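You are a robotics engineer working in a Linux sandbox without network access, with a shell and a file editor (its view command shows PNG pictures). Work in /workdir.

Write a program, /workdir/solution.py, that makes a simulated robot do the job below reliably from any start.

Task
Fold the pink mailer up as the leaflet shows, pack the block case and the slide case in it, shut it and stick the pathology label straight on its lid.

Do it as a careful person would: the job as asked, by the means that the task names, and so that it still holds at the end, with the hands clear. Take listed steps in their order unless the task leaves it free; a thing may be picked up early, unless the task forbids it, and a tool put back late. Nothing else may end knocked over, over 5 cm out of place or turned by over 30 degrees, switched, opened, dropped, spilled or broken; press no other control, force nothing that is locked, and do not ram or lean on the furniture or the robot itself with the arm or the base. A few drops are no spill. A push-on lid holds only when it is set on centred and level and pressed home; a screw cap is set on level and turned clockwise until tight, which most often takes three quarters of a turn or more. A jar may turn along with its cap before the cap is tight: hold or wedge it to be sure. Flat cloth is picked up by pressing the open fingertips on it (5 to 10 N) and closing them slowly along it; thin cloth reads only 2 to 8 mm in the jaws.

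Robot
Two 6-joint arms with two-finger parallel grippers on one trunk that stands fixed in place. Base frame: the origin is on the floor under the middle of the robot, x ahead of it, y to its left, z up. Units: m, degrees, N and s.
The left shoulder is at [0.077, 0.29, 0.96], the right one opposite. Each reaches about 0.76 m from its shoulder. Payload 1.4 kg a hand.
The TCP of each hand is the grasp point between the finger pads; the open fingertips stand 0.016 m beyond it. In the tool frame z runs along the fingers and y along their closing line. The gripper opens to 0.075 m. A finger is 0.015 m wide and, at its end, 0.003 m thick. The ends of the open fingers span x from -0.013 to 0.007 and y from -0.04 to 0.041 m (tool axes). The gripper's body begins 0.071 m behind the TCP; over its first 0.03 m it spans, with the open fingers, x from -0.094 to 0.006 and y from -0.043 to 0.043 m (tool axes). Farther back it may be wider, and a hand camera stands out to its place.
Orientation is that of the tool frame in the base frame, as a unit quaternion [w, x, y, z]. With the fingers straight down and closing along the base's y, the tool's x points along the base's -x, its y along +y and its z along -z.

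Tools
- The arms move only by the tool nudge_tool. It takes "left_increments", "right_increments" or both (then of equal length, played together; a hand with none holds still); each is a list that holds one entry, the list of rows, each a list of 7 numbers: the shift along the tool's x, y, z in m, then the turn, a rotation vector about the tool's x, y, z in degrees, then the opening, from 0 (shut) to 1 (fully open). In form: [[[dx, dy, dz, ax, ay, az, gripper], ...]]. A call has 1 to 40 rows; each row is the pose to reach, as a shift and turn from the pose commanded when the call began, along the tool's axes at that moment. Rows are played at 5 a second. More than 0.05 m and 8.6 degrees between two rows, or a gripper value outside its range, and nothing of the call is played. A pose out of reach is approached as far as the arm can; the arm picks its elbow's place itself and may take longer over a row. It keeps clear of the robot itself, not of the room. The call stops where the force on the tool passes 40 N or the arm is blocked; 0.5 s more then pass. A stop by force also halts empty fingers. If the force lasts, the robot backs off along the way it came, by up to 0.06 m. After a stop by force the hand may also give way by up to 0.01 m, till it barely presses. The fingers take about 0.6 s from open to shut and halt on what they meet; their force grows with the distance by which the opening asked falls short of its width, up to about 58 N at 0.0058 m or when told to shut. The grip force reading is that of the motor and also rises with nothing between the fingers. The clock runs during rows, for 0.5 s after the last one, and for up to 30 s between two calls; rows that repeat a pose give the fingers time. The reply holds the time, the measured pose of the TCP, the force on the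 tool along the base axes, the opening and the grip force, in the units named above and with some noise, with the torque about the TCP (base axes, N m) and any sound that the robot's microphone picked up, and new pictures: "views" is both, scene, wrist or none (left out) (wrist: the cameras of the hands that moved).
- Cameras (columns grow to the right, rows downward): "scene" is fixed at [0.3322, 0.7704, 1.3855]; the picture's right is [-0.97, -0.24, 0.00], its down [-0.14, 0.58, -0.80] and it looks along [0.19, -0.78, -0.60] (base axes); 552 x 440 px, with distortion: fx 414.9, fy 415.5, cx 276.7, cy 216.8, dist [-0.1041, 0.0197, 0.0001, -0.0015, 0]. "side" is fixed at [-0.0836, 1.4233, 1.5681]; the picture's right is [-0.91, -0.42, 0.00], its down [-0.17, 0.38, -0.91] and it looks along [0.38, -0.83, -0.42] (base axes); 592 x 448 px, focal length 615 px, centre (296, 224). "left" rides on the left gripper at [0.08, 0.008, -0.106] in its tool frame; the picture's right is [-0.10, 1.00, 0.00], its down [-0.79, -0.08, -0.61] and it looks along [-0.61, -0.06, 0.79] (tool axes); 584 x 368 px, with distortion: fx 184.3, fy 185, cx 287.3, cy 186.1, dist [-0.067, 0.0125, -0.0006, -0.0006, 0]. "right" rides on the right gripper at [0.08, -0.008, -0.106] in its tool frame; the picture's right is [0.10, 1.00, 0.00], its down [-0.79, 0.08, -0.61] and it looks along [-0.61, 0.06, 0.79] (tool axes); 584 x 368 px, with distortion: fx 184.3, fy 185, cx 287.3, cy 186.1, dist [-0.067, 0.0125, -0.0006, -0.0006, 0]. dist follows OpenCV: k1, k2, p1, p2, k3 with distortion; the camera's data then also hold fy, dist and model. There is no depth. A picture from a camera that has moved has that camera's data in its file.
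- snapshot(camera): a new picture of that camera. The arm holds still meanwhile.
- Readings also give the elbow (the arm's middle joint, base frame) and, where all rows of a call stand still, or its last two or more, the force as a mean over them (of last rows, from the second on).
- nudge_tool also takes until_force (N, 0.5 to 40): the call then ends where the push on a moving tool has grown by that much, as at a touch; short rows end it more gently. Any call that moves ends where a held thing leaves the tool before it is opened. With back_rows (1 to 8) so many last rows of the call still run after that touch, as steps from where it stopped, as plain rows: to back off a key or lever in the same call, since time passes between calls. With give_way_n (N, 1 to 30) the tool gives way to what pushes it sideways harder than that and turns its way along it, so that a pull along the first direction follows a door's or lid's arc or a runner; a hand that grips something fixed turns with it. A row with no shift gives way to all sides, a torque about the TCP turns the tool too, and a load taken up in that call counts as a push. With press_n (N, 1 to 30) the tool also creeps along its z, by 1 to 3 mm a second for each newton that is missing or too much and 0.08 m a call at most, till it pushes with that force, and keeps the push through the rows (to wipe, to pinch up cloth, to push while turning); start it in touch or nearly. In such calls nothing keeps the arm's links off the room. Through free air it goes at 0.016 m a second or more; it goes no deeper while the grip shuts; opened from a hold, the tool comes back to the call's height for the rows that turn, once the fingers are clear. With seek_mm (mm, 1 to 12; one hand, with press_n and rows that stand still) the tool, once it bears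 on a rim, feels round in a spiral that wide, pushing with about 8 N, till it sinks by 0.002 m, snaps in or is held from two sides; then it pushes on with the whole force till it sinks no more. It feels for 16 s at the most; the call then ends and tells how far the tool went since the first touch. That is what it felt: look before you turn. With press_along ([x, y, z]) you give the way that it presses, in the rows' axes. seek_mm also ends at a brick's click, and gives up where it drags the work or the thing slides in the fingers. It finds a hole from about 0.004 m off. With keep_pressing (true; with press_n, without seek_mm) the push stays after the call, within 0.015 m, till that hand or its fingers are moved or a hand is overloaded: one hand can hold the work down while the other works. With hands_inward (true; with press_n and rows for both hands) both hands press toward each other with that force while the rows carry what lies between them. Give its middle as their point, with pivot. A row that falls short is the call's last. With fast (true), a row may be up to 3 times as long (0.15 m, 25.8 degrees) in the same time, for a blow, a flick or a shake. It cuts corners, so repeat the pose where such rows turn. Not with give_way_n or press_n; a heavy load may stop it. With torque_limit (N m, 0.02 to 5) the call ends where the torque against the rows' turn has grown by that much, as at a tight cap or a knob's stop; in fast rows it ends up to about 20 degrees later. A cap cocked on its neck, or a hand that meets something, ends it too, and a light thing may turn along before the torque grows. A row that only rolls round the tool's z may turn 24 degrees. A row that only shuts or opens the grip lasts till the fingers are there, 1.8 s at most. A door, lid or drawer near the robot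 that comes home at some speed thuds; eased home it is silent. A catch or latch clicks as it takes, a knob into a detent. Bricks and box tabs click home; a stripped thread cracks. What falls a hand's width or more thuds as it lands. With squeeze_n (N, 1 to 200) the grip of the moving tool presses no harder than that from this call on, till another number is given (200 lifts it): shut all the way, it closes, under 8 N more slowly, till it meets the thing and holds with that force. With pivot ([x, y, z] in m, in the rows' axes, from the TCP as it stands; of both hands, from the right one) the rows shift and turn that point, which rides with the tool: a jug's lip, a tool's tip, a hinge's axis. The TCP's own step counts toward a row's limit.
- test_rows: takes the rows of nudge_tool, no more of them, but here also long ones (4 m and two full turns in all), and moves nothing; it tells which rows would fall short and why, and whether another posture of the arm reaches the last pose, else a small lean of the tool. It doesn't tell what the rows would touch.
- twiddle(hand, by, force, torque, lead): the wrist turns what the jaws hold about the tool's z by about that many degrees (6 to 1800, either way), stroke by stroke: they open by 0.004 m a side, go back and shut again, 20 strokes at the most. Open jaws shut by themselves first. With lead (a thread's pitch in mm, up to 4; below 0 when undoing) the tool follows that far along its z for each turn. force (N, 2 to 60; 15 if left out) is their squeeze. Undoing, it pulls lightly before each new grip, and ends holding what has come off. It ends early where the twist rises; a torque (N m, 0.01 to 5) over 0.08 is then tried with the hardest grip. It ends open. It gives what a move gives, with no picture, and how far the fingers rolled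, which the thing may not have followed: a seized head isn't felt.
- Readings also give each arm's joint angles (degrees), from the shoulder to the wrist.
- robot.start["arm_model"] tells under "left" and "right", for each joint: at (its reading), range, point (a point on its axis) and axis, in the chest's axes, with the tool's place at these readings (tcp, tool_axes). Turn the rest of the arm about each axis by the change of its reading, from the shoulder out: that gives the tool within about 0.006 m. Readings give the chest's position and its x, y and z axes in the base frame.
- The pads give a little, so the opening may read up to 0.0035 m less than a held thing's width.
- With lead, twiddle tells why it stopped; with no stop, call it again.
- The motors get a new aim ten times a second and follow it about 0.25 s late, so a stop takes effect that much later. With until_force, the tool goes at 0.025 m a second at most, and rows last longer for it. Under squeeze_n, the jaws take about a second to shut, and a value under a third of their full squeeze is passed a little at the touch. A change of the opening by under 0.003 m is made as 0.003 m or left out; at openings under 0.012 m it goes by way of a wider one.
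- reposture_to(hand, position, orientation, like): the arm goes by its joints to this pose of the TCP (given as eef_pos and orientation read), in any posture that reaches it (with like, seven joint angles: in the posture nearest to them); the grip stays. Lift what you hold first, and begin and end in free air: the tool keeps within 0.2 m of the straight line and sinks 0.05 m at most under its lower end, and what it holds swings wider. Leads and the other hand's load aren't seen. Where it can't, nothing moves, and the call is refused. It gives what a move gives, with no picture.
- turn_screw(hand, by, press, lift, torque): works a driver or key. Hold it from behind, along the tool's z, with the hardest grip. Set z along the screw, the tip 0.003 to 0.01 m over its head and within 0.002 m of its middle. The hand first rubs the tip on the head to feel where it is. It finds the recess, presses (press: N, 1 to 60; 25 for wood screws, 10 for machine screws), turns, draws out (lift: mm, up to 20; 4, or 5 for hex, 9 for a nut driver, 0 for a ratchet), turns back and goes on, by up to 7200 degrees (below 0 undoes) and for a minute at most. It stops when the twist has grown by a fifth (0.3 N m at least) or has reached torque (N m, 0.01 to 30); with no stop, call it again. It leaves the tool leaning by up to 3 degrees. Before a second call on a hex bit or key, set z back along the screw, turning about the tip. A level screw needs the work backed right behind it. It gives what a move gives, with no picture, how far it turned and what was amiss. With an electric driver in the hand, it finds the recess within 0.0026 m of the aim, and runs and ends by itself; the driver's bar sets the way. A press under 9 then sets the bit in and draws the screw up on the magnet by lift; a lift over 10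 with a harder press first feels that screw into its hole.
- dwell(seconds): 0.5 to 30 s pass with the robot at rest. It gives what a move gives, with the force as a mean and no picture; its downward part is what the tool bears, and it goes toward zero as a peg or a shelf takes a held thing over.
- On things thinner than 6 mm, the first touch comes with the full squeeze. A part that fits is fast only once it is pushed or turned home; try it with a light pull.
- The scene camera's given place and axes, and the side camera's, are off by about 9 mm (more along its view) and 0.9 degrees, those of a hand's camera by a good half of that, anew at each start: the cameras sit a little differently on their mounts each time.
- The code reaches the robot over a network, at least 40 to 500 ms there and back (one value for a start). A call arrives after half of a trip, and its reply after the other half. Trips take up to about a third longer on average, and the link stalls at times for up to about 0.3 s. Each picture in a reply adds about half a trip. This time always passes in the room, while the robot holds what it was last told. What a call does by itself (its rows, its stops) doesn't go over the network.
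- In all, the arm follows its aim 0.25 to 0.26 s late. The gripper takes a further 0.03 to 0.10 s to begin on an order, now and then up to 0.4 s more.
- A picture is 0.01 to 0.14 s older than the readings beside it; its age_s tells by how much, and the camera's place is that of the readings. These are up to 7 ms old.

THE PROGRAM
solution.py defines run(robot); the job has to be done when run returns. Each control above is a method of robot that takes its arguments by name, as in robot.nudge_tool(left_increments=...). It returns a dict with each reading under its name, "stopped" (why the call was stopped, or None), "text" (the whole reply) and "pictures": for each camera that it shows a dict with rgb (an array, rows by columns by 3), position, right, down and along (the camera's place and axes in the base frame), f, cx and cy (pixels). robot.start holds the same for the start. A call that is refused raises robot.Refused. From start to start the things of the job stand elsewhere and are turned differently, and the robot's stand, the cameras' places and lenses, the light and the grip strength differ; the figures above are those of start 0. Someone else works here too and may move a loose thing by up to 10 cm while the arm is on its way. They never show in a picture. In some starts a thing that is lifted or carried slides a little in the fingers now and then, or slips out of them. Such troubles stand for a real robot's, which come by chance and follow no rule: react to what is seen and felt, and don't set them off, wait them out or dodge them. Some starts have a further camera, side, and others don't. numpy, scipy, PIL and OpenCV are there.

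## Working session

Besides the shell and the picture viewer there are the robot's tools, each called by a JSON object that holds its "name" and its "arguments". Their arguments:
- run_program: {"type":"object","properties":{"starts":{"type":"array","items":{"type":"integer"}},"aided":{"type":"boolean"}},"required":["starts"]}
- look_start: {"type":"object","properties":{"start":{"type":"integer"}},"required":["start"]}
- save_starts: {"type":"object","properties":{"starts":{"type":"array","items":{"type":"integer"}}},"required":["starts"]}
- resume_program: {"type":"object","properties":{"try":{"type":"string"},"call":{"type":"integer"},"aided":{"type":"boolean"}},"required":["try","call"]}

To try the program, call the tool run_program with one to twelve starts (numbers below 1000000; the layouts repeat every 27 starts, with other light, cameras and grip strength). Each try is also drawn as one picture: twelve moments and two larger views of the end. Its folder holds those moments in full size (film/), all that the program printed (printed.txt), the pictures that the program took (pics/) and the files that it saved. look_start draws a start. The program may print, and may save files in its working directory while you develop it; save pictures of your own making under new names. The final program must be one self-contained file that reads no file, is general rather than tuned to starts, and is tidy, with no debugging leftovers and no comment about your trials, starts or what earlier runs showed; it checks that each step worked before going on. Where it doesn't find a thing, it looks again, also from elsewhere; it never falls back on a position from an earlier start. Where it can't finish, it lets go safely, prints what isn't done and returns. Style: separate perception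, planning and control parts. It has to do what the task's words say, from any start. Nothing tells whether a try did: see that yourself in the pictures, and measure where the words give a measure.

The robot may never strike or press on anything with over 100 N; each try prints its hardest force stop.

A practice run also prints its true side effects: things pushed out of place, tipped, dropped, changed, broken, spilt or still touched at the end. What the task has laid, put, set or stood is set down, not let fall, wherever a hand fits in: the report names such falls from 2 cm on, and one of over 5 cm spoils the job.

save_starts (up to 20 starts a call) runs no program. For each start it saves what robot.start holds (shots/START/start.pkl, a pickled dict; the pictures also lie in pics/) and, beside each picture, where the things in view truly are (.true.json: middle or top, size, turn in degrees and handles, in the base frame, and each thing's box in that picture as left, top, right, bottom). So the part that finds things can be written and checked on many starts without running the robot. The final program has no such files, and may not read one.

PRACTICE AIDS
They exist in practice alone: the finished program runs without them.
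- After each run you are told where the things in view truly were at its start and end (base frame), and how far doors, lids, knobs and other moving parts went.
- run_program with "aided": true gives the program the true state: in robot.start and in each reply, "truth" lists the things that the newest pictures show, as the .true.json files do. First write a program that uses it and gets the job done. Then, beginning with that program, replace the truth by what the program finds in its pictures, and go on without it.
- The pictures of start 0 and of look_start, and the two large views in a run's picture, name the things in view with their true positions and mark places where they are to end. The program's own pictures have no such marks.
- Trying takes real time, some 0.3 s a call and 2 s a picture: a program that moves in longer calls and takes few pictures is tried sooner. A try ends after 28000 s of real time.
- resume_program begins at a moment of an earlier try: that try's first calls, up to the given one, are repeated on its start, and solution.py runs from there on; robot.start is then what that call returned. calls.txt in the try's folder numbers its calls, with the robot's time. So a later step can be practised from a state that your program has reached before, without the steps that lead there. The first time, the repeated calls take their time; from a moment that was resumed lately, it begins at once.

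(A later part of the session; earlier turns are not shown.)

```bash
cd /workdir && ls -la --time-style=full-iso runs/055_start*/ | head -80 && wc -l src/*.py dev/*.py
```

```text
runs/055_start0/:
total 14376
drwxr-xr-x  4 agent agent     4096 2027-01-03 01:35:33.546601773 +0000 .
drwxr-xr-x 62 agent agent     4096 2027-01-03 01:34:32.714599550 +0000 ..
-rw-r--r--  1 agent agent      773 1970-01-01 00:00:00.000000000 +0000 calls.txt
-rw-r--r--  1 agent agent 13286510 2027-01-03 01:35:26.658601521 +0000 data.pkl
drwxr-xr-x  2 agent agent     4096 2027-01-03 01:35:33.526601772 +0000 film
-rw-r--r--  1 agent agent  1318379 1970-01-01 00:00:00.000000000 +0000 film.png
drwxr-xr-x  2 agent agent     4096 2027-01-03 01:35:23.412038734 +0000 pics
-rw-r--r--  1 agent agent       10 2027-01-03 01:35:26.674601522 +0000 printed.txt
-rw-r--r--  1 agent agent    90073 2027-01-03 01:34:02.389610323 +0000 solution.py

runs/055_start1/:
total 14260
drwxr-xr-x  4 agent agent     4096 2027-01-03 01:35:54.958602556 +0000 .
drwxr-xr-x 62 agent agent     4096 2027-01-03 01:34:32.714599550 +0000 ..
-rw-r--r--  1 agent agent      857 1970-01-01 00:00:00.000000000 +0000 calls.txt
-rw-r--r--  1 agent agent 13296146 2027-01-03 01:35:40.850602040 +0000 data.pkl
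drwxr-xr-x  2 agent agent     4096 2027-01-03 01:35:54.878602553 +0000 film
-rw-r--r--  1 agent agent  1185056 1970-01-01 00:00:00.000000000 +0000 film.png
drwxr-xr-x  2 agent agent     4096 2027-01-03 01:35:22.941843342 +0000 pics
-rw-r--r--  1 agent agent       10 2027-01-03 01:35:40.858602040 +0000 printed.txt
-rw-r--r--  1 agent agent    90073 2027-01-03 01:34:00.954674499 +0000 solution.py

runs/055_start11/:
total 14328
drwxr-xr-x  4 agent agent     4096 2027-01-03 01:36:01.086602780 +0000 .
drwxr-xr-x 62 agent agent     4096 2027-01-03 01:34:32.714599550 +0000 ..
-rw-r--r--  1 agent agent      773 1970-01-01 00:00:00.000000000 +0000 calls.txt
-rw-r--r--  1 agent agent 13286698 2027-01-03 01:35:54.358602534 +0000 data.pkl
drwxr-xr-x  2 agent agent     4096 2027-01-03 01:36:01.078602779 +0000 film
-rw-r--r--  1 agent agent  1266013 1970-01-01 00:00:00.000000000 +0000 film.png
drwxr-xr-x  2 agent agent     4096 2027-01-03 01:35:50.977133371 +0000 pics
-rw-r--r--  1 agent agent       10 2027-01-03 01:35:54.362602534 +0000 printed.txt
-rw-r--r--  1 agent agent    90073 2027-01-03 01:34:30.885224155 +0000 solution.py

runs/055_start17/:
total 14376
drwxr-xr-x  4 agent agent     4096 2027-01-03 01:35:57.190602637 +0000 .
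drwxr-xr-x 62 agent agent     4096 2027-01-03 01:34:32.714599550 +0000 ..
-rw-r--r--  1 agent agent      860 1970-01-01 00:00:00.000000000 +0000 calls.txt
-rw-r--r--  1 agent agent 13297311 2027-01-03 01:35:50.138602379 +0000 data.pkl
drwxr-xr-x  2 agent agent     4096 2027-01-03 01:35:57.154602636 +0000 film
-rw-r--r--  1 agent agent  1305013 1970-01-01 00:00:00.000000000 +0000 film.png
drwxr-xr-x  2 agent agent     4096 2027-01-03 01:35:30.617612114 +0000 pics
-rw-r--r--  1 agent agent       11 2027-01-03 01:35:50.142602380 +0000 printed.txt
-rw-r--r--  1 agent agent    90073 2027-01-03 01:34:02.897140363 +0000 solution.py

runs/055_start20/:
total 14312
drwxr-xr-x  4 agent agent     4096 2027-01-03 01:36:20.082603474 +0000 .
drwxr-xr-x 62 agent agent     4096 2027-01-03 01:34:32.714599550 +0000 ..
-rw-r--r--  1 agent agent      858 1970-01-01 00:00:00.000000000 +0000 calls.txt
-rw-r--r--  1 agent agent 13296170 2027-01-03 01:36:12.678603203 +0000 data.pkl
drwxr-xr-x  2 agent agent     4096 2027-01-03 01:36:20.062603473 +0000 film
-rw-r--r--  1 agent agent  1239386 1970-01-01 00:00:00.000000000 +0000 film.png
drwxr-xr-x  2 agent agent     4096 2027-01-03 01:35:54.891055898 +0000 pics
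-rw-r--r--  1 agent agent       11 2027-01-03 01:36:12.682603203 +0000 printed.txt
-rw-r--r--  1 agent agent    90073 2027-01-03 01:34:32.727038805 +0000 solution.py

runs/055_start8/:
total 14376
drwxr-xr-x  4 agent agent     4096 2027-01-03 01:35:29.646601630 +0000 .
drwxr-xr-x 62 agent agent     4096 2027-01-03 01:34:32.714599550 +0000 ..
-rw-r--r--  1 agent agent      773 1970-01-01 00:00:00.000000000 +0000 calls.txt
-rw-r--r--  1 agent agent 13287126 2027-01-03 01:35:22.986601387 +0000 data.pkl
drwxr-xr-x  2 agent agent     4096 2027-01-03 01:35:29.607455405 +0000 film
-rw-r--r--  1 agent agent  1315000 1970-01-01 00:00:00.000000000 +0000 film.png
drwxr-xr-x  2 agent agent     4096 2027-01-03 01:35:19.878476365 +0000 pics
-rw-r--r--  1 agent agent       10 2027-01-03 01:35:22.986601387 +0000 printed.txt
-rw-r--r--  1 agent agent    90073 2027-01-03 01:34:02.721416534 +0000 solution.py
   198 src/a_geom.py
   138 src/b_kin.py
   152 src/c_ctl.py
   403 src/d_see.py
   232 src/e_plan.py
   529 src/f_job.py
    62 src/h.py
    14 dev/an1.py
    16 dev/an2.py
    25 dev/an3.py
    17 dev/an4.py
    34 dev/an5.py
    31 dev/apart.py
    16 dev/apart2.py
    30 dev/apart3.py
    22 dev/apart4.py
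     7 dev/apart5.py
    13 dev/apart6.py
    43 dev/base0.py
    23 dev/carve.py
    12 dev/e1.py
    19 dev/e10.py
    21 dev/e2.py
    12 dev/e3.py
    21 dev/e4.py
    16 dev/e5.py
    13 dev/e6.py
    20 dev/e7.py
    33 dev/e8.py
    19 dev/e9.py
    36 dev/fake.py
    15 dev/film.py
    45 dev/flat0.py
    20 dev/geom.py
    24 dev/kin0.py
    21 dev/lay.py
    22 dev/lib.py
     6 dev/m1.py
    26 dev/m2.py
    84 dev/mot0.py
    35 dev/rect.py
    36 dev/sr.py
    11 dev/t1.py
  2572 total
```

```bash
cd /workdir && cat src/a_geom.py src/b_kin.py
```

```text
"""Fold a mailer, pack two cases in it, shut it and label it.

Lengths are in mm and angles in degrees; metres occur only where the robot is spoken to.
The mailer's frame has x to its right, y toward its lid and z up from the table.
"""
import re
from collections import namedtuple
from functools import partial
from itertools import product

import cv2
import numpy as np
from scipy.spatial import cKDTree
from scipy.spatial.transform import Rotation

# ----------------------------------------------------------------------------------------------
# Geometry
# ----------------------------------------------------------------------------------------------

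X, Y, Z = np.eye(3)


class Failure(Exception):
    """A step could not be done."""


def sin(angle):
    return np.sin(np.radians(angle))


def cos(angle):
    return np.cos(np.radians(angle))


def unit(vector):
    return vector / np.maximum(np.linalg.norm(vector, axis=-1, keepdims=True), 1e-9)


def wrap(angle, period=360):
    return (angle + period / 2) % period - period / 2


def turn(axis, angle):
    """Rotation matrix about a unit axis."""
    x, y, z = axis
    cross = np.array([[0, -z, y], [z, 0, -x], [-y, x, 0]])
    return np.eye(3) + sin(angle) * cross + (1 - cos(angle)) * cross @ cross


def pose(rotation=np.eye(3), position=(0, 0, 0)):
    matrix = np.eye(4)
    matrix[:3, :3], matrix[:3, 3] = rotation, position
    return matrix


def inverse(matrix):
    return pose(matrix[:3, :3].T, -matrix[:3, :3].T @ matrix[:3, 3])


def apply(matrix, points):
    return np.asarray(points, float) @ matrix[:3, :3].T + matrix[:3, 3]


def shifted(matrix, shift):
    return pose(matrix[:3, :3], matrix[:3, 3] + shift)


def to_twist(matrix):
    return np.r_[matrix[:3, 3], Rotation.from_matrix(matrix[:3, :3]).as_rotvec(degrees=True)]


def from_twist(twist):
    return pose(turn(unit(np.asarray(twist[3:], float)), np.linalg.norm(twist[3:])), twist[:3])


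def blend(start, end, share):
    return start @ from_twist(to_twist(inverse(start) @ end) * share)


def apart(first, second):
    """Distance and angle between two poses."""
    twist = to_twist(inverse(first) @ second)
    return np.linalg.norm(twist[:3]), np.linalg.norm(twist[3:])


def flat_pose(x, y, yaw, z):
    return pose(turn(Z, yaw), (x, y, z))


def yaw_of(matrix):
    return np.degrees(np.arctan2(matrix[1, 0], matrix[0, 0]))


def outline_distance(outline, points):
    """Distance in the plane from points to a polygon, negative inside it."""
    edges = np.roll(outline, -1, 0) - outline
    offsets = points[:, None] - outline
    along = np.clip((offsets * edges).sum(2) / (edges ** 2).sum(1), 0, 1)
    distance = np.linalg.norm(offsets - along[..., None] * edges, axis=2).min(1)
    spans = (offsets[..., 1] >= 0) != (offsets[..., 1] >= edges[:, 1])
    left = (edges[:, 0] * offsets[..., 1] > edges[:, 1] * offsets[..., 0]) == (edges[:, 1] > 0)
    return np.where((spans & left).sum(1) % 2, -distance, distance)


# ----------------------------------------------------------------------------------------------
# The mailer
# ----------------------------------------------------------------------------------------------

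TABLE = 740.0
CARD = 3.0
HALF_CARD = CARD / 2
RIM = 66.0
SIDES = {'right': 1, 'left': -1}
Panel = namedtuple('Panel', 'parent hinge outward outline')


def build_panels():
    """Every panel as it lies in the flat blank, parents first."""
    panels = {}

    def add(name, parent, hinge, outward, outline, flip=(1, 1)):
        panels[name] = Panel(parent, np.r_[np.multiply(hinge, flip), HALF_CARD],
                             np.r_[np.multiply(outward, flip), 0], np.multiply(outline, flip) * 1.0)

    def both_halves(half):
        return half + [(-x, y) for x, y in reversed(half)]

    add('floor', None, (0, 0), (0, 1), both_halves([(83.3, -51.5), (83.3, 51.5)]))
    add('front', 'floor', (0, -51.5), (0, -1),
        both_halves([(80, -51.5), (80, -114.5), (10.5, -114.5), (8.5, -108.5), (3.5, -105)]))
    add('back', 'floor', (0, 51.5), (0, 1), both_halves([(80, 51.5), (80, 114.5)]))
    add('lid', 'back', (0, 114.5), (0, 1), both_halves([(72.3, 114.5), (72.3, 214)]))
    add('tuck', 'lid', (0, 214), (0, 1),
        both_halves([(68.3, 214), (68.3, 250), (66, 259), (58, 267.5), (48, 270.3)]))
    for side, sign in SIDES.items():
        for wall, flip in (('front', -1), ('back', 1)):
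            add(f'{side} {wall} ear', wall, (80, 83), (1, 0),
                [(80, 54.5), (124, 54.5), (128.3, 58), (128.3, 95.5), (104, 111), (80, 111.5)],
                (sign, flip))
        add(f'{side} outer', 'floor', (83.3, 0), (1, 0),
            [(83.3, -52), (146.3, -52), (146.3, 52), (83.3, 52)], (sign, 1))
        add(f'{side} top', f'{side} outer', (146.3, 0), (1, 0),
            [(146.3, -48.8), (153.1, -48.8), (153.1, 48.8), (146.3, 48.8)], (sign, 1))
        add(f'{side} inner', f'{side} top', (153.1, 0), (1, 0),
            [(153.1, -48.8), (215, -45.5), (215, 45.5), (153.1, 48.8)], (sign, 1))
        add(f'{side} wing', 'lid', (72.3, 170), (1, 0),
            [(72.3, 117), (80, 118.5), (92, 123.5), (103, 131), (116, 145), (126.5, 160),
             (126.5, 187.5), (72.3, 206.4)], (sign, 1))
    return panels


PANELS = build_panels()
CASES = {'block case': (72, 46, 20), 'slide case': (84, 32, 18)}
PLACES = {'block case': (27, 6), 'slide case': (-30, 4)}
LABEL = (60, 85)
LABEL_PLACE = (20, 0)
CREASES = [name for name in PANELS if name != 'floor']


class Mailer:
    """Where the mailer stands and how far each crease is folded."""

    def __init__(self, place, angles=None):
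        self.place = place
        self.angles = dict(angles or dict.fromkeys(CREASES, 0.0))

    def folded(self, angles):
        return Mailer(self.place, {**self.angles, **angles})

    def frames(self):
        """For each panel, the pose that takes it from the flat blank to the base frame."""
        frames = {'floor': self.place}
        for name in CREASES:
            parent, hinge, (x, y, _), _ = PANELS[name]
            rotation = turn((y, -x, 0), self.angles[name])
            frames[name] = frames[parent] @ pose(rotation, hinge - rotation @ hinge)
        return frames

    def point(self, name, x, y, z=HALF_CARD):
        """A point given in the flat blank, where it now is."""
        return apply(self.frames()[name], (x, y, z))

    def distance(self, points, skip=()):
        """The least distance from some points to the card."""
        least = np.inf
        for name, frame in self.frames().items():
            if name in skip:
                continue
            outline = PANELS[name].outline
            local = apply(inverse(frame), points) - (0, 0, HALF_CARD)
            beside = np.maximum(outline.min(0) - local[:, :2], local[:, :2] - outline.max(0))
            local = local[np.maximum(beside.max(1), abs(local[:, 2])) < min(least, 40)]
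            if len(local):
                beside = np.maximum(outline_distance(outline, local[:, :2]), 0)
                least = min(least, np.hypot(beside, local[:, 2]).min())
        return min(least - HALF_CARD, 40)


# ----------------------------------------------------------------------------------------------
# The arms
# ----------------------------------------------------------------------------------------------

HANDS = ('left', 'right')
OTHER = {'left': 'right', 'right': 'left'}
DOWN = np.diag([-1.0, 1, -1])
JOINT_RANGE = np.array([[-148, 173], [-88, 118], [22, 175], [-88, 88], [2, 178], [-118, 118]])
JOINT_PLAY = np.array([0.37, 1.2, 0.8, 0.75, 0.68, 0.73])
JOINT_STIFFNESS = np.array([80, 80, 80, 10, 10, 10]) * 1000.0
TIP_STIFFNESS = 0.22
UPPER_ARM, FOREARM, WRIST_LINK = np.array([0, 0, 264]), np.array([245, 0, 60]), np.array([0, 0, -74])
WRIST_TO_TCP = np.array([44, 0, 166.4])
STROKE = 75.0
TIP, PAD = np.array([1.5, 0, 16]), np.array([0, 0, 9])
FINGER_Z = np.array([-60, -54, -48, -36, -24, -12, 0, 16])
FINGER_BACK = np.array([-94, -90, -74, -52, -40, -28, -16, -4])
FINGER_THICKNESS = np.array([25, 23, 21, 15, 11, 7, 4, 2.5])
FOREARM_SPHERES = np.linspace((-231, 0, 37), (17, 0, 0), 8)
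WRIST_SPHERES = np.array([(68, 0, -11), (69, 0, 17), (30, 0, -9), (-5, 0, -1), (-41, 0, 7)])
HAND_SPHERES = np.array([(-3, 0, 25), (126, 0, 42), (125, 0, 62), (-45, 0, 114), (2, 0, 111), (49, 0, 108)])
RADII = np.array([47] * 8 + [31, 31, 27, 27, 27] + [30, 5, 5, 10, 10, 10])
TRUNK_BLOCKS = ((198, 285, 858), (80, 210, 1400))


def shoulder(hand):
    return np.array([60, -300 * SIDES[hand], 960])


def links(hand, joints):
    """The elbow, the two wrist joints and the tool's rotation."""
    sign = -SIDES[hand]
    swing = turn(Z, -sign * joints[0])
    pitch = swing @ turn(Y, joints[1] + joints[2] + joints[3] - 180)
    elbow = shoulder(hand) + swing @ (20 * X + turn(Y, joints[1]) @ UPPER_ARM)
    wrist = elbow + swing @ turn(Y, joints[1] + joints[2] - 90) @ FOREARM
    rotation = pitch @ turn(X, sign * (joints[4] - 90)) @ turn(Z, sign * joints[5]) @ DOWN
    return elbow, wrist, wrist + pitch @ WRIST_LINK, rotation


def forward(hand, joints):
    _, _, wrist, rotation = links(hand, joints)
    return pose(rotation, wrist + rotation @ WRIST_TO_TCP)


def solve(hand, tool):
    """The joint angles for a pose of the tool, or None beyond the arm's length."""
    sign = -SIDES[hand]
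    wrist = apply(tool, -WRIST_TO_TCP) - shoulder(hand)
    swing = np.degrees(np.arctan2(wrist[1], wrist[0]))
    back = turn(Z, -swing)
    rest = back @ tool[:3, :3] @ DOWN
    pitch, tilt, roll = np.degrees([np.arctan2(rest[0, 2], rest[2, 2]),
                                    -np.arcsin(np.clip(rest[1, 2], -1, 1)),
                                    np.arctan2(rest[1, 0], rest[1, 1])])
    x, _, z = back @ wrist - 20 * X - turn(Y, pitch) @ WRIST_LINK
    upper, fore = np.linalg.norm(UPPER_ARM), np.linalg.norm(FOREARM)
    cosine = (x * x + z * z - upper ** 2 - fore ** 2) / (2 * upper * fore)
    if abs(cosine) > 1:
        return None
    bend = np.arccos(cosine)
    lift = np.degrees(np.arctan2(x, z) - np.arctan2(fore * np.sin(bend), upper + fore * cosine))
    elbow = np.degrees(bend + np.arctan2(FOREARM[2], FOREARM[0]))
    return np.array([-sign * swing, lift, elbow, pitch + 180 - lift - elbow,
                     90 + sign * tilt, sign * roll])


def joint_room(hand, tool):
    """How many degrees the joint nearest to its limit has left."""
    joints = solve(hand, tool)
    if joints is None:
        return -90.0
    return min((joints - JOINT_RANGE[:, 0]).min(), (JOINT_RANGE[:, 1] - joints).min())


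def tip_jacobian(hand, joints):
    """The fingertips' shift for each radian of each joint."""
    tip = apply(forward(hand, joints), TIP)
    steps = [apply(forward(hand, joints + 0.01 * row), TIP) - tip for row in np.eye(6)]
    return np.array(steps).T / np.radians(0.01)


def finger_cloud():
    points = []
    for z in np.arange(16, -60, -5.0):
        back, thickness = np.interp(z, FINGER_Z, FINGER_BACK), np.interp(z, FINGER_Z, FINGER_THICKNESS)
        for x in np.linspace(back, 7, int((7 - back) / 7) + 2):
            points += [(x, 0, z), (x, thickness, z)]
    return np.array(points)


def body_cloud():
    palm = [(x, y, z) for x in np.linspace(-95, 8, 12) for y in np.linspace(-44, 44, 10)
            for z in (-60, -74, -88, -101) if z == -60 or abs(y) == 44 or x in (-95, 8)]
    wrist = [(-44 + 32 * cos(a), 32 * sin(a), z) for a in range(0, 360, 30) for z in range(-110, -200, -14)]
    camera = [(x, y, z) for x in (68, 81, 94) for y in (-22, -8, 8, 22) for z in (-92, -110, -128)]
    stalk = [(x, 0, -125) for x in range(-10, 68, 10)]
    return np.array(palm + wrist + camera + stalk, float)


FINGER_CLOUD, BODY_CLOUD = finger_cloud(), body_cloud()


def hand_cloud(gap):
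    """Points on the hand's surface in the tool frame, with the jaws that far apart."""
    finger = FINGER_CLOUD + (0, gap / 2, 0)
    return np.vstack([finger, finger * (1, -1, 1), BODY_CLOUD])


def arm_spheres(hand, tool):
    """Centres of the spheres by which the robot keeps its forearm, wrist and hand clear."""
    joints = solve(hand, tool)
    _, pitch, yaw, rotation = links(hand, joints)
    swing = turn(Z, SIDES[hand] * joints[0])
    forearm = pose(swing @ turn(Y, joints[1] + joints[2] - 90), pitch)
    wrist = pose(swing @ turn(Y, joints[1:4].sum() - 180), yaw)
    return np.vstack([apply(forearm, FOREARM_SPHERES), apply(wrist, WRIST_SPHERES),
                      apply(pose(rotation, yaw), HAND_SPHERES)])


def arms_apart(tools):
    """The room left before the robot would hold one arm off the other."""
    left, right = (arm_spheres(hand, tools[hand]) for hand in HANDS)
    return (np.linalg.norm(left[:, None] - right, axis=2) - RADII[:, None] - RADII).min()


def off_trunk(hand, tool):
    """The room left before the robot would hold an arm off its trunk."""
    centres = arm_spheres(hand, tool)[len(FOREARM_SPHERES):]
    x, y, z = centres.T
    return min((np.linalg.norm(np.maximum([x - front, abs(y) - half_width, z - top], 0), axis=0)
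                - RADII[len(FOREARM_SPHERES):]).min() for front, half_width, top in TRUNK_BLOCKS)


def yielding(hand, joints, force):
    """How far the joints give way when the fingertips exert a force."""
    return np.degrees(tip_jacobian(hand, joints).T @ force / JOINT_STIFFNESS)
```

```bash
cd /workdir && cat src/c_ctl.py src/h.py dev/m2.py dev/lib.py
```

```text
# ----------------------------------------------------------------------------------------------
# Control
# ----------------------------------------------------------------------------------------------

# A place on a path: the tool's true pose, the gap of the jaws, the force that the tips are to
# exert, and the mm per row or the number of rows in which to get there. None keeps what was.
Way = namedtuple('Way', 'tool gap force step rows', defaults=(None, None, None, 20.0, None))
NO_FORCE = np.zeros(3)


def read_tool(reply, hand):
    w, x, y, z = reply[f'{hand}_orientation']
    return pose(Rotation.from_quat([x, y, z, w]).as_matrix(), np.multiply(reply[f'{hand}_eef_pos'], 1000))


class Arm:
    """One arm's readings, its last orders and what is known of its errors."""

    def __init__(self, hand, reply):
        self.hand = hand
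        self.offsets = np.zeros(6)
        self.read(reply)
        self.restart(read_tool(reply, hand))
        self.gap = self.width

    def read(self, reply):
        self.joints = solve(self.hand, read_tool(reply, self.hand))
        self.width = reply[f'{self.hand}_grip_width'] * 1000
        self.grip = reply[f'{self.hand}_grip_force']
        self.felt = np.array(reply[f'{self.hand}_ft_force'])

    def restart(self, command):
        self.command, self.goal, self.force, self.lead = command, self.tool, NO_FORCE, np.zeros(6)

    @property
    def tool(self):
        return forward(self.hand, self.joints + self.offsets)

    def expand(self, ways):
        """One (tool, gap, force) for each row."""
        rows, (tool, gap, force) = [], (self.goal, self.gap, self.force)
        for way in ways:
            end = [old if new is None else new for old, new in zip((tool, gap, force), way)]
            distance, angle = apart(tool, end[0])
            count = way.rows or max(1, int(np.ceil(max(distance / way.step, angle / 7))))
            for share in np.arange(1, count + 1) / count:
                rows.append((blend(tool, end[0], share), gap + (end[1] - gap) * share,
                             force + (end[2] - force) * share))
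            tool, gap, force = end
        return rows

    def commands(self, rows):
        """The poses to order so that the soft, sticking joints follow the rows."""
        if self.force.any():
            joints, lead = solve(self.hand, self.goal) - self.offsets, self.lead
        else:
            joints = self.joints
            lead = np.clip(solve(self.hand, self.command) - joints, -JOINT_PLAY, JOINT_PLAY)
        commands = []
        for tool, gap, force in rows:
            if joint_room(self.hand, tool) < -6:
                raise Failure(f'a pose is out of the {self.hand} arm\'s reach')
            true = solve(self.hand, tool)
            lead = np.clip(lead + 10 * (true - self.offsets - joints), -JOINT_PLAY, JOINT_PLAY)
            joints = true - self.offsets
            aim = joints + lead
            if force.any():
                aim = aim + yielding(self.hand, true, force)
            commands.append((forward(self.hand, np.clip(aim, *(JOINT_RANGE + (0.5, -0.5)).T)), gap))
        (self.goal, self.gap, self.force), self.lead = rows[-1], lead
        return commands


class Arms(dict):
    """Moves both arms along paths."""

    def __init__(self, robot):
        super().__init__({hand: Arm(hand, robot.start) for hand in HANDS})
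        self.robot = robot
        self.heard = ''

    def take(self, reply):
        for arm in self.values():
            arm.read(reply)
        self.heard += reply['text']
        return reply

    def move(self, hold=1, options=None, **paths):
        plans = {hand: self[hand].expand(ways) for hand, ways in paths.items()}
        count = max(map(len, plans.values())) + hold
        plans = {hand: self[hand].commands(rows + rows[-1:] * (count - len(rows)))
                 for hand, rows in plans.items()}
        rows = self.shortened(plans)
        for _ in range(len(rows) // 40 + 6):
            if not rows:
                return
            played = self.play(rows[:40], options or {})
            rows = rows[played:]
            rows = rows and self.shortened({hand: [row[hand] for row in rows] for hand in plans})
        raise Failure('a move was stopped again and again')

    def shortened(self, plans):
        """Rows for all hands that move, split where a step would be too long."""
        rows, last = [], {hand: self[hand].command for hand in plans}
        for steps in zip(*plans.values()):
            row = dict(zip(plans, steps))
            lengths = [apart(last[hand], row[hand][0]) for hand in row]
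            parts = int(max(max(distance / 48, angle / 8.4) for distance, angle in lengths)) + 1
            rows += [{hand: (blend(last[hand], tool, (part + 1) / parts), gap) for hand, (tool, gap) in row.items()}
                     for part in range(parts)]
            last = {hand: row[hand][0] for hand in row}
        return rows

    def play(self, rows, options):
        """Make one call. Returns how many rows are done with; card that slips off a finger stops it early."""
        increments = {}
        for hand in rows[0]:
            start = inverse(self[hand].command)
            increments[f'{hand}_increments'] = [[
                [*map(float, to_twist(start @ tool) / (1000, 1000, 1000, 1, 1, 1)),
                 float(np.clip(gap / STROKE, 0, 1))] for tool, gap in (row[hand] for row in rows)]]
            self[hand].command = rows[-1][hand][0]
        reply = self.take(self.robot.nudge_tool(**increments, **options))
        slipped = re.search(r'row (\d+).*held thing left', reply['stopped'] or '')
        if slipped:
            for hand in rows[0]:
                self[hand].command = read_tool(reply, hand)
            return int(slipped[1]) - 1
        if reply['stopped'] or 'out of reach' in reply['text']:
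            for hand in rows[0]:
                self[hand].restart(read_tool(reply, hand))
            raise Failure(f'a move was cut short: {reply["stopped"] or "out of reach"}')
        return len(rows)

    def jaws(self, hand, gap, rows=2, **options):
        """Open or shut the jaws and leave the arm as it is."""
        self[hand].gap = gap
        self.play([{hand: (self[hand].command, gap)}] * rows, options)

    def settle(self, *hands, within=1.0):
        """Repeat the goal until the readings agree with it."""
        for _ in range(3):
            off = [hand for hand in hands if
                   np.linalg.norm(apply(self[hand].tool, TIP) - apply(self[hand].goal, TIP)) > within]
            if not off:
                break
            self.move(**{hand: [Way()] for hand in off})

    def wait(self, seconds):
        self.take(self.robot.dwell(seconds=seconds))


# ---------------- development harness ----------------
import pickle, os, copy, signal
def _alarm(*a): raise SystemExit('WATCHDOG')
signal.signal(signal.SIGALRM,_alarm)
np.set_printoptions(precision=1, suppress=True, linewidth=170)
TRUTH_NAME={n:'pink mailer '+{'front':'front wall','back':'back wall','tuck':'tuck flap'}.get(n,n.replace('outer','outer wall').replace('inner','inner wall').replace(' top',' wall top').replace(' wing',' lid wing')) for n in CREASES}
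SHORT={n:{'front':'F','back':'B','lid':'Lid','tuck':'Tk'}.get(n,''.join(w[0] for w in n.split()).upper()) for n in CREASES}
OFF20={'left':[-0.26,0.24,0.19,-0.66,-0.73,-3.51],'right':[-0.32,0.16,0.36,-0.32,-0.59,-1.27]}
class Spy:
    def __init__(s,robot,n=0):
        s.r=robot; s.start=robot.start; signal.alarm(240); s.Refused=robot.Refused; s.n=n; s.truth={}; s.angles=dict.fromkeys(CREASES,0.); s.fresh=set(); s.time=0; s.note(robot.start); s.pics=[]
    def note(s,r):
        s.time=r.get('time',s.time)
        if 'left_ft_force' in r: s.last=r
        if r.get('truth'):
            s.fresh=set()
            for t in r['truth']: s.truth[t['name']]=t
            for n in CREASES:
                for t in r['truth']:
                    if t['name']==TRUTH_NAME[n]: s.angles[n]=t['now']; s.fresh.add(n)
    def __getattr__(s,name):
        f=getattr(s.r,name)
        def call(**k):
            signal.alarm(900); r=f(**k); s.n+=1; s.note(r); signal.alarm(240)
            if s.n>1500: raise SystemExit('TOO MANY CALLS')
            if name!='test_rows':
                for l in r['text'].split('\n'):
                    if l and name!='snapshot' and not l.startswith(('left_','right_','chest','time','left joints','right joints','truth')): print('   >>',s.n,l[:160])
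            return r
        return call
    def mailer(s):
        t=s.truth['pink mailer']; B=flat_pose(t['centre'][0]*1e3,t['centre'][1]*1e3,t['yaw'],740)
        return Mailer(B,s.angles)
    def text(s):
        t=s.truth.get('pink mailer')
        if not t: return ''
        return 'M(%.0f %.0f %.0f|%g t%g) '%(*np.multiply(t['centre'],1e3)-(0,0,740),t['yaw'],t['tilt'])+' '.join('%s=%.0f%s'%(SHORT[n],a,'' if n in s.fresh else '?') for n,a in s.angles.items() if abs(a)>1.5)
def show(job,tag,*hands):
    s=job.arms.robot; Bi=inverse(job.mailer.place); f=lambda v:'['+' '.join('%.1f'%x for x in v)+']'; o=[]
    for h in hands:
        a=job.arms[h]; p=apply(Bi@a.tool,TIP)
        o.append('%s%s e%s F%s w%.1f'%(h[0].upper(),f(p),f(p-apply(Bi@a.goal,TIP)),f(Bi[:3,:3]@s.last[h+'_ft_force']),a.width))
    print(s.n,'%.0fs'%s.time,tag,*o,s.text(),flush=True)
def plain(v): return {"__m":1,"place":v.place,"angles":v.angles} if isinstance(v,Mailer) else v
def unplain(v): return Mailer(v["place"],v["angles"]) if isinstance(v,dict) and "__m" in v else v
def checkpoint(job,name):
    s=job.arms.robot; own=lambda o:{k:plain(v) for k,v in o.__dict__.items() if k not in('arms','eyes','robot','planner')}
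    pickle.dump(dict(n=s.n,arms={h:job.arms[h].__dict__ for h in HANDS},job=own(job),planner=own(job.planner),angles=s.angles,truth=s.truth,eyes=own(job.eyes) if hasattr(job,'eyes') else {}),open(f'ck_{name}.pkl','wb'))
    print(f'== checkpoint {name} call {s.n} {s.time:.0f}s',s.text(),flush=True)
def restore(job,path):
    d=pickle.load(open('/workdir/runs/'+path+'.pkl','rb')); s=job.arms.robot
    s.n=d['n']; s.angles=d['angles']; s.truth=d['truth']
    for o,k in((job,'job'),(job.planner,'planner'),(getattr(job,'eyes',None),'eyes')):
        if o is not None: o.__dict__.update({a:unplain(b) for a,b in d[k].items()})
    for h in HANDS:
        job.arms[h].__dict__.update(d['arms'][h])
        if 'FAKE' in globals(): FAKE.cmd[h]=job.arms[h].command; FAKE.nudge_tool(**{h+'_increments':[[[0]*6+[job.arms[h].gap/75]]]})
    if 'FAKE' not in globals(): s.note(s.start)

def peek(job,*cams):
    for c in cams or ('scene',): job.arms.robot.snapshot(camera=c)
    job.look()
def run(robot):
    job=Job(Spy(robot)); A=job.arms; S=A.robot; job.look(); B=job.mailer.place; data=[]
    c=np.array([np.clip(B[0,3],380,450),np.clip(B[1,3],-20,130),TABLE])
    def view(hand,tag,point,back,inward,spin,gap=75.):
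        sign=SIDES[hand]
        try: job.travel(hand,reaching(turn(Z,-90)@aim(back,-sign*inward,sign*spin),point),gap)
        except Failure as e: print(hand,tag,e); return
        data.append((hand,tag,S.snapshot(camera=hand)['pictures'][hand],{k:v for k,v in S.last.items() if k!='pictures'},dict(S.truth)))
    job.park('right')
    for hand in HANDS:
        s=-SIDES[hand]
        view(hand,'A',np.array([300,130*s,990]),0,0,0)
        view(hand,'B',np.array([420,70*s+40,930]),15,35,-55)
        view(hand,'C',c+(-30,60*s,70),0,30,0)
        view(hand,'D',c+(0,90*s,70),0,10,90)
        view(hand,'E',c+(-40,40*s,90),45,10,30)
        view(hand,'F',c+(30,110*s,80),15,15,-60)
        view(hand,'G',c+(-50,120*s,110),10,15,45,0.)
        view(hand,'H',c+(20,100*s,130),20,35,-45,0.)
        for lean,spin in((30,0),(20,90)):
            t=reaching(turn(Z,-90)@aim(0,s*lean,-s*spin),np.r_[B[0,3]+10,np.clip(B[1,3],-20,200)+20*s,743])
            if joint_room(hand,t)<3: continue
            job.travel(hand,shifted(t,35*Z),0.,then=[Way(shifted(t,10*Z),step=7),Way(t,force=-5*Z,rows=4)])
            data.append((hand,'touch',None,{k:v for k,v in S.last.items() if k!='pictures'},None)); job.let_up(hand)
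        job.park(hand)
    pickle.dump((robot.start,data),open('data.pkl','wb')); print('time',S.time)
import glob,sys,pickle
for _f in sorted(glob.glob('/workdir/src/[a-g]_*.py')): exec(compile(open(_f).read(),_f,'exec'))
np.set_printoptions(precision=1, suppress=True, linewidth=170)
class _A:
    def __init__(s,h): s.goal=PARK[h]; s.gap=0; s.force=NO_FORCE
PL=Planner({h:_A(h) for h in HANDS})
import json,time,os
class _R:
    def __init__(s,start): s.start=start
def truth_of(s): return {t['name']:t for c in ('side','scene','left','right') if os.path.exists(f'/workdir/shots/{s}/pics/000_{c}.true.json') for t in json.load(open(f'/workdir/shots/{s}/pics/000_{c}.true.json'))['things']}
def tpose(t,z=None): return flat_pose(t['centre'][0]*1e3,t['centre'][1]*1e3,t['yaw'],t['centre'][2]*1e3-t['size'][2]*500 if z is None else z)
def draw(pic,faces,colour=pink,radius=2,zoom=1):
    im=np.clip(pic.rgb,0,255)[...,::-1]*(1-.0*pic.blocked[...,None]); im=(255*(im/255)**.8).astype(np.uint8); im[...,0][pic.blocked>.5]//=3
    im=cv2.resize(im,None,fx=zoom,fy=zoom,interpolation=cv2.INTER_CUBIC)
    if faces:
        e0=pic.expected_edges(faces)[0]; e,s=pic.find_edges(faces,colour,radius)
        for p,k in zip(e0.pixels,s): cv2.circle(im,tuple(int(v) for v in ((p+.5)*zoom-.5)*8),8,(0,int(255*k),int(255*(1-k))) if k>.3 else (255,0,0),-1,cv2.LINE_AA,3)
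    return im[::-1,::-1].copy()
def montage(ims,nc=3,name='a'):
    ims=list(ims)
    while len(ims)%nc: ims.append(ims[0]*0)
    cv2.imwrite(f'/workdir/v/{name}.png',np.vstack([np.hstack(ims[i:i+nc]) for i in range(0,len(ims),nc)]))
```

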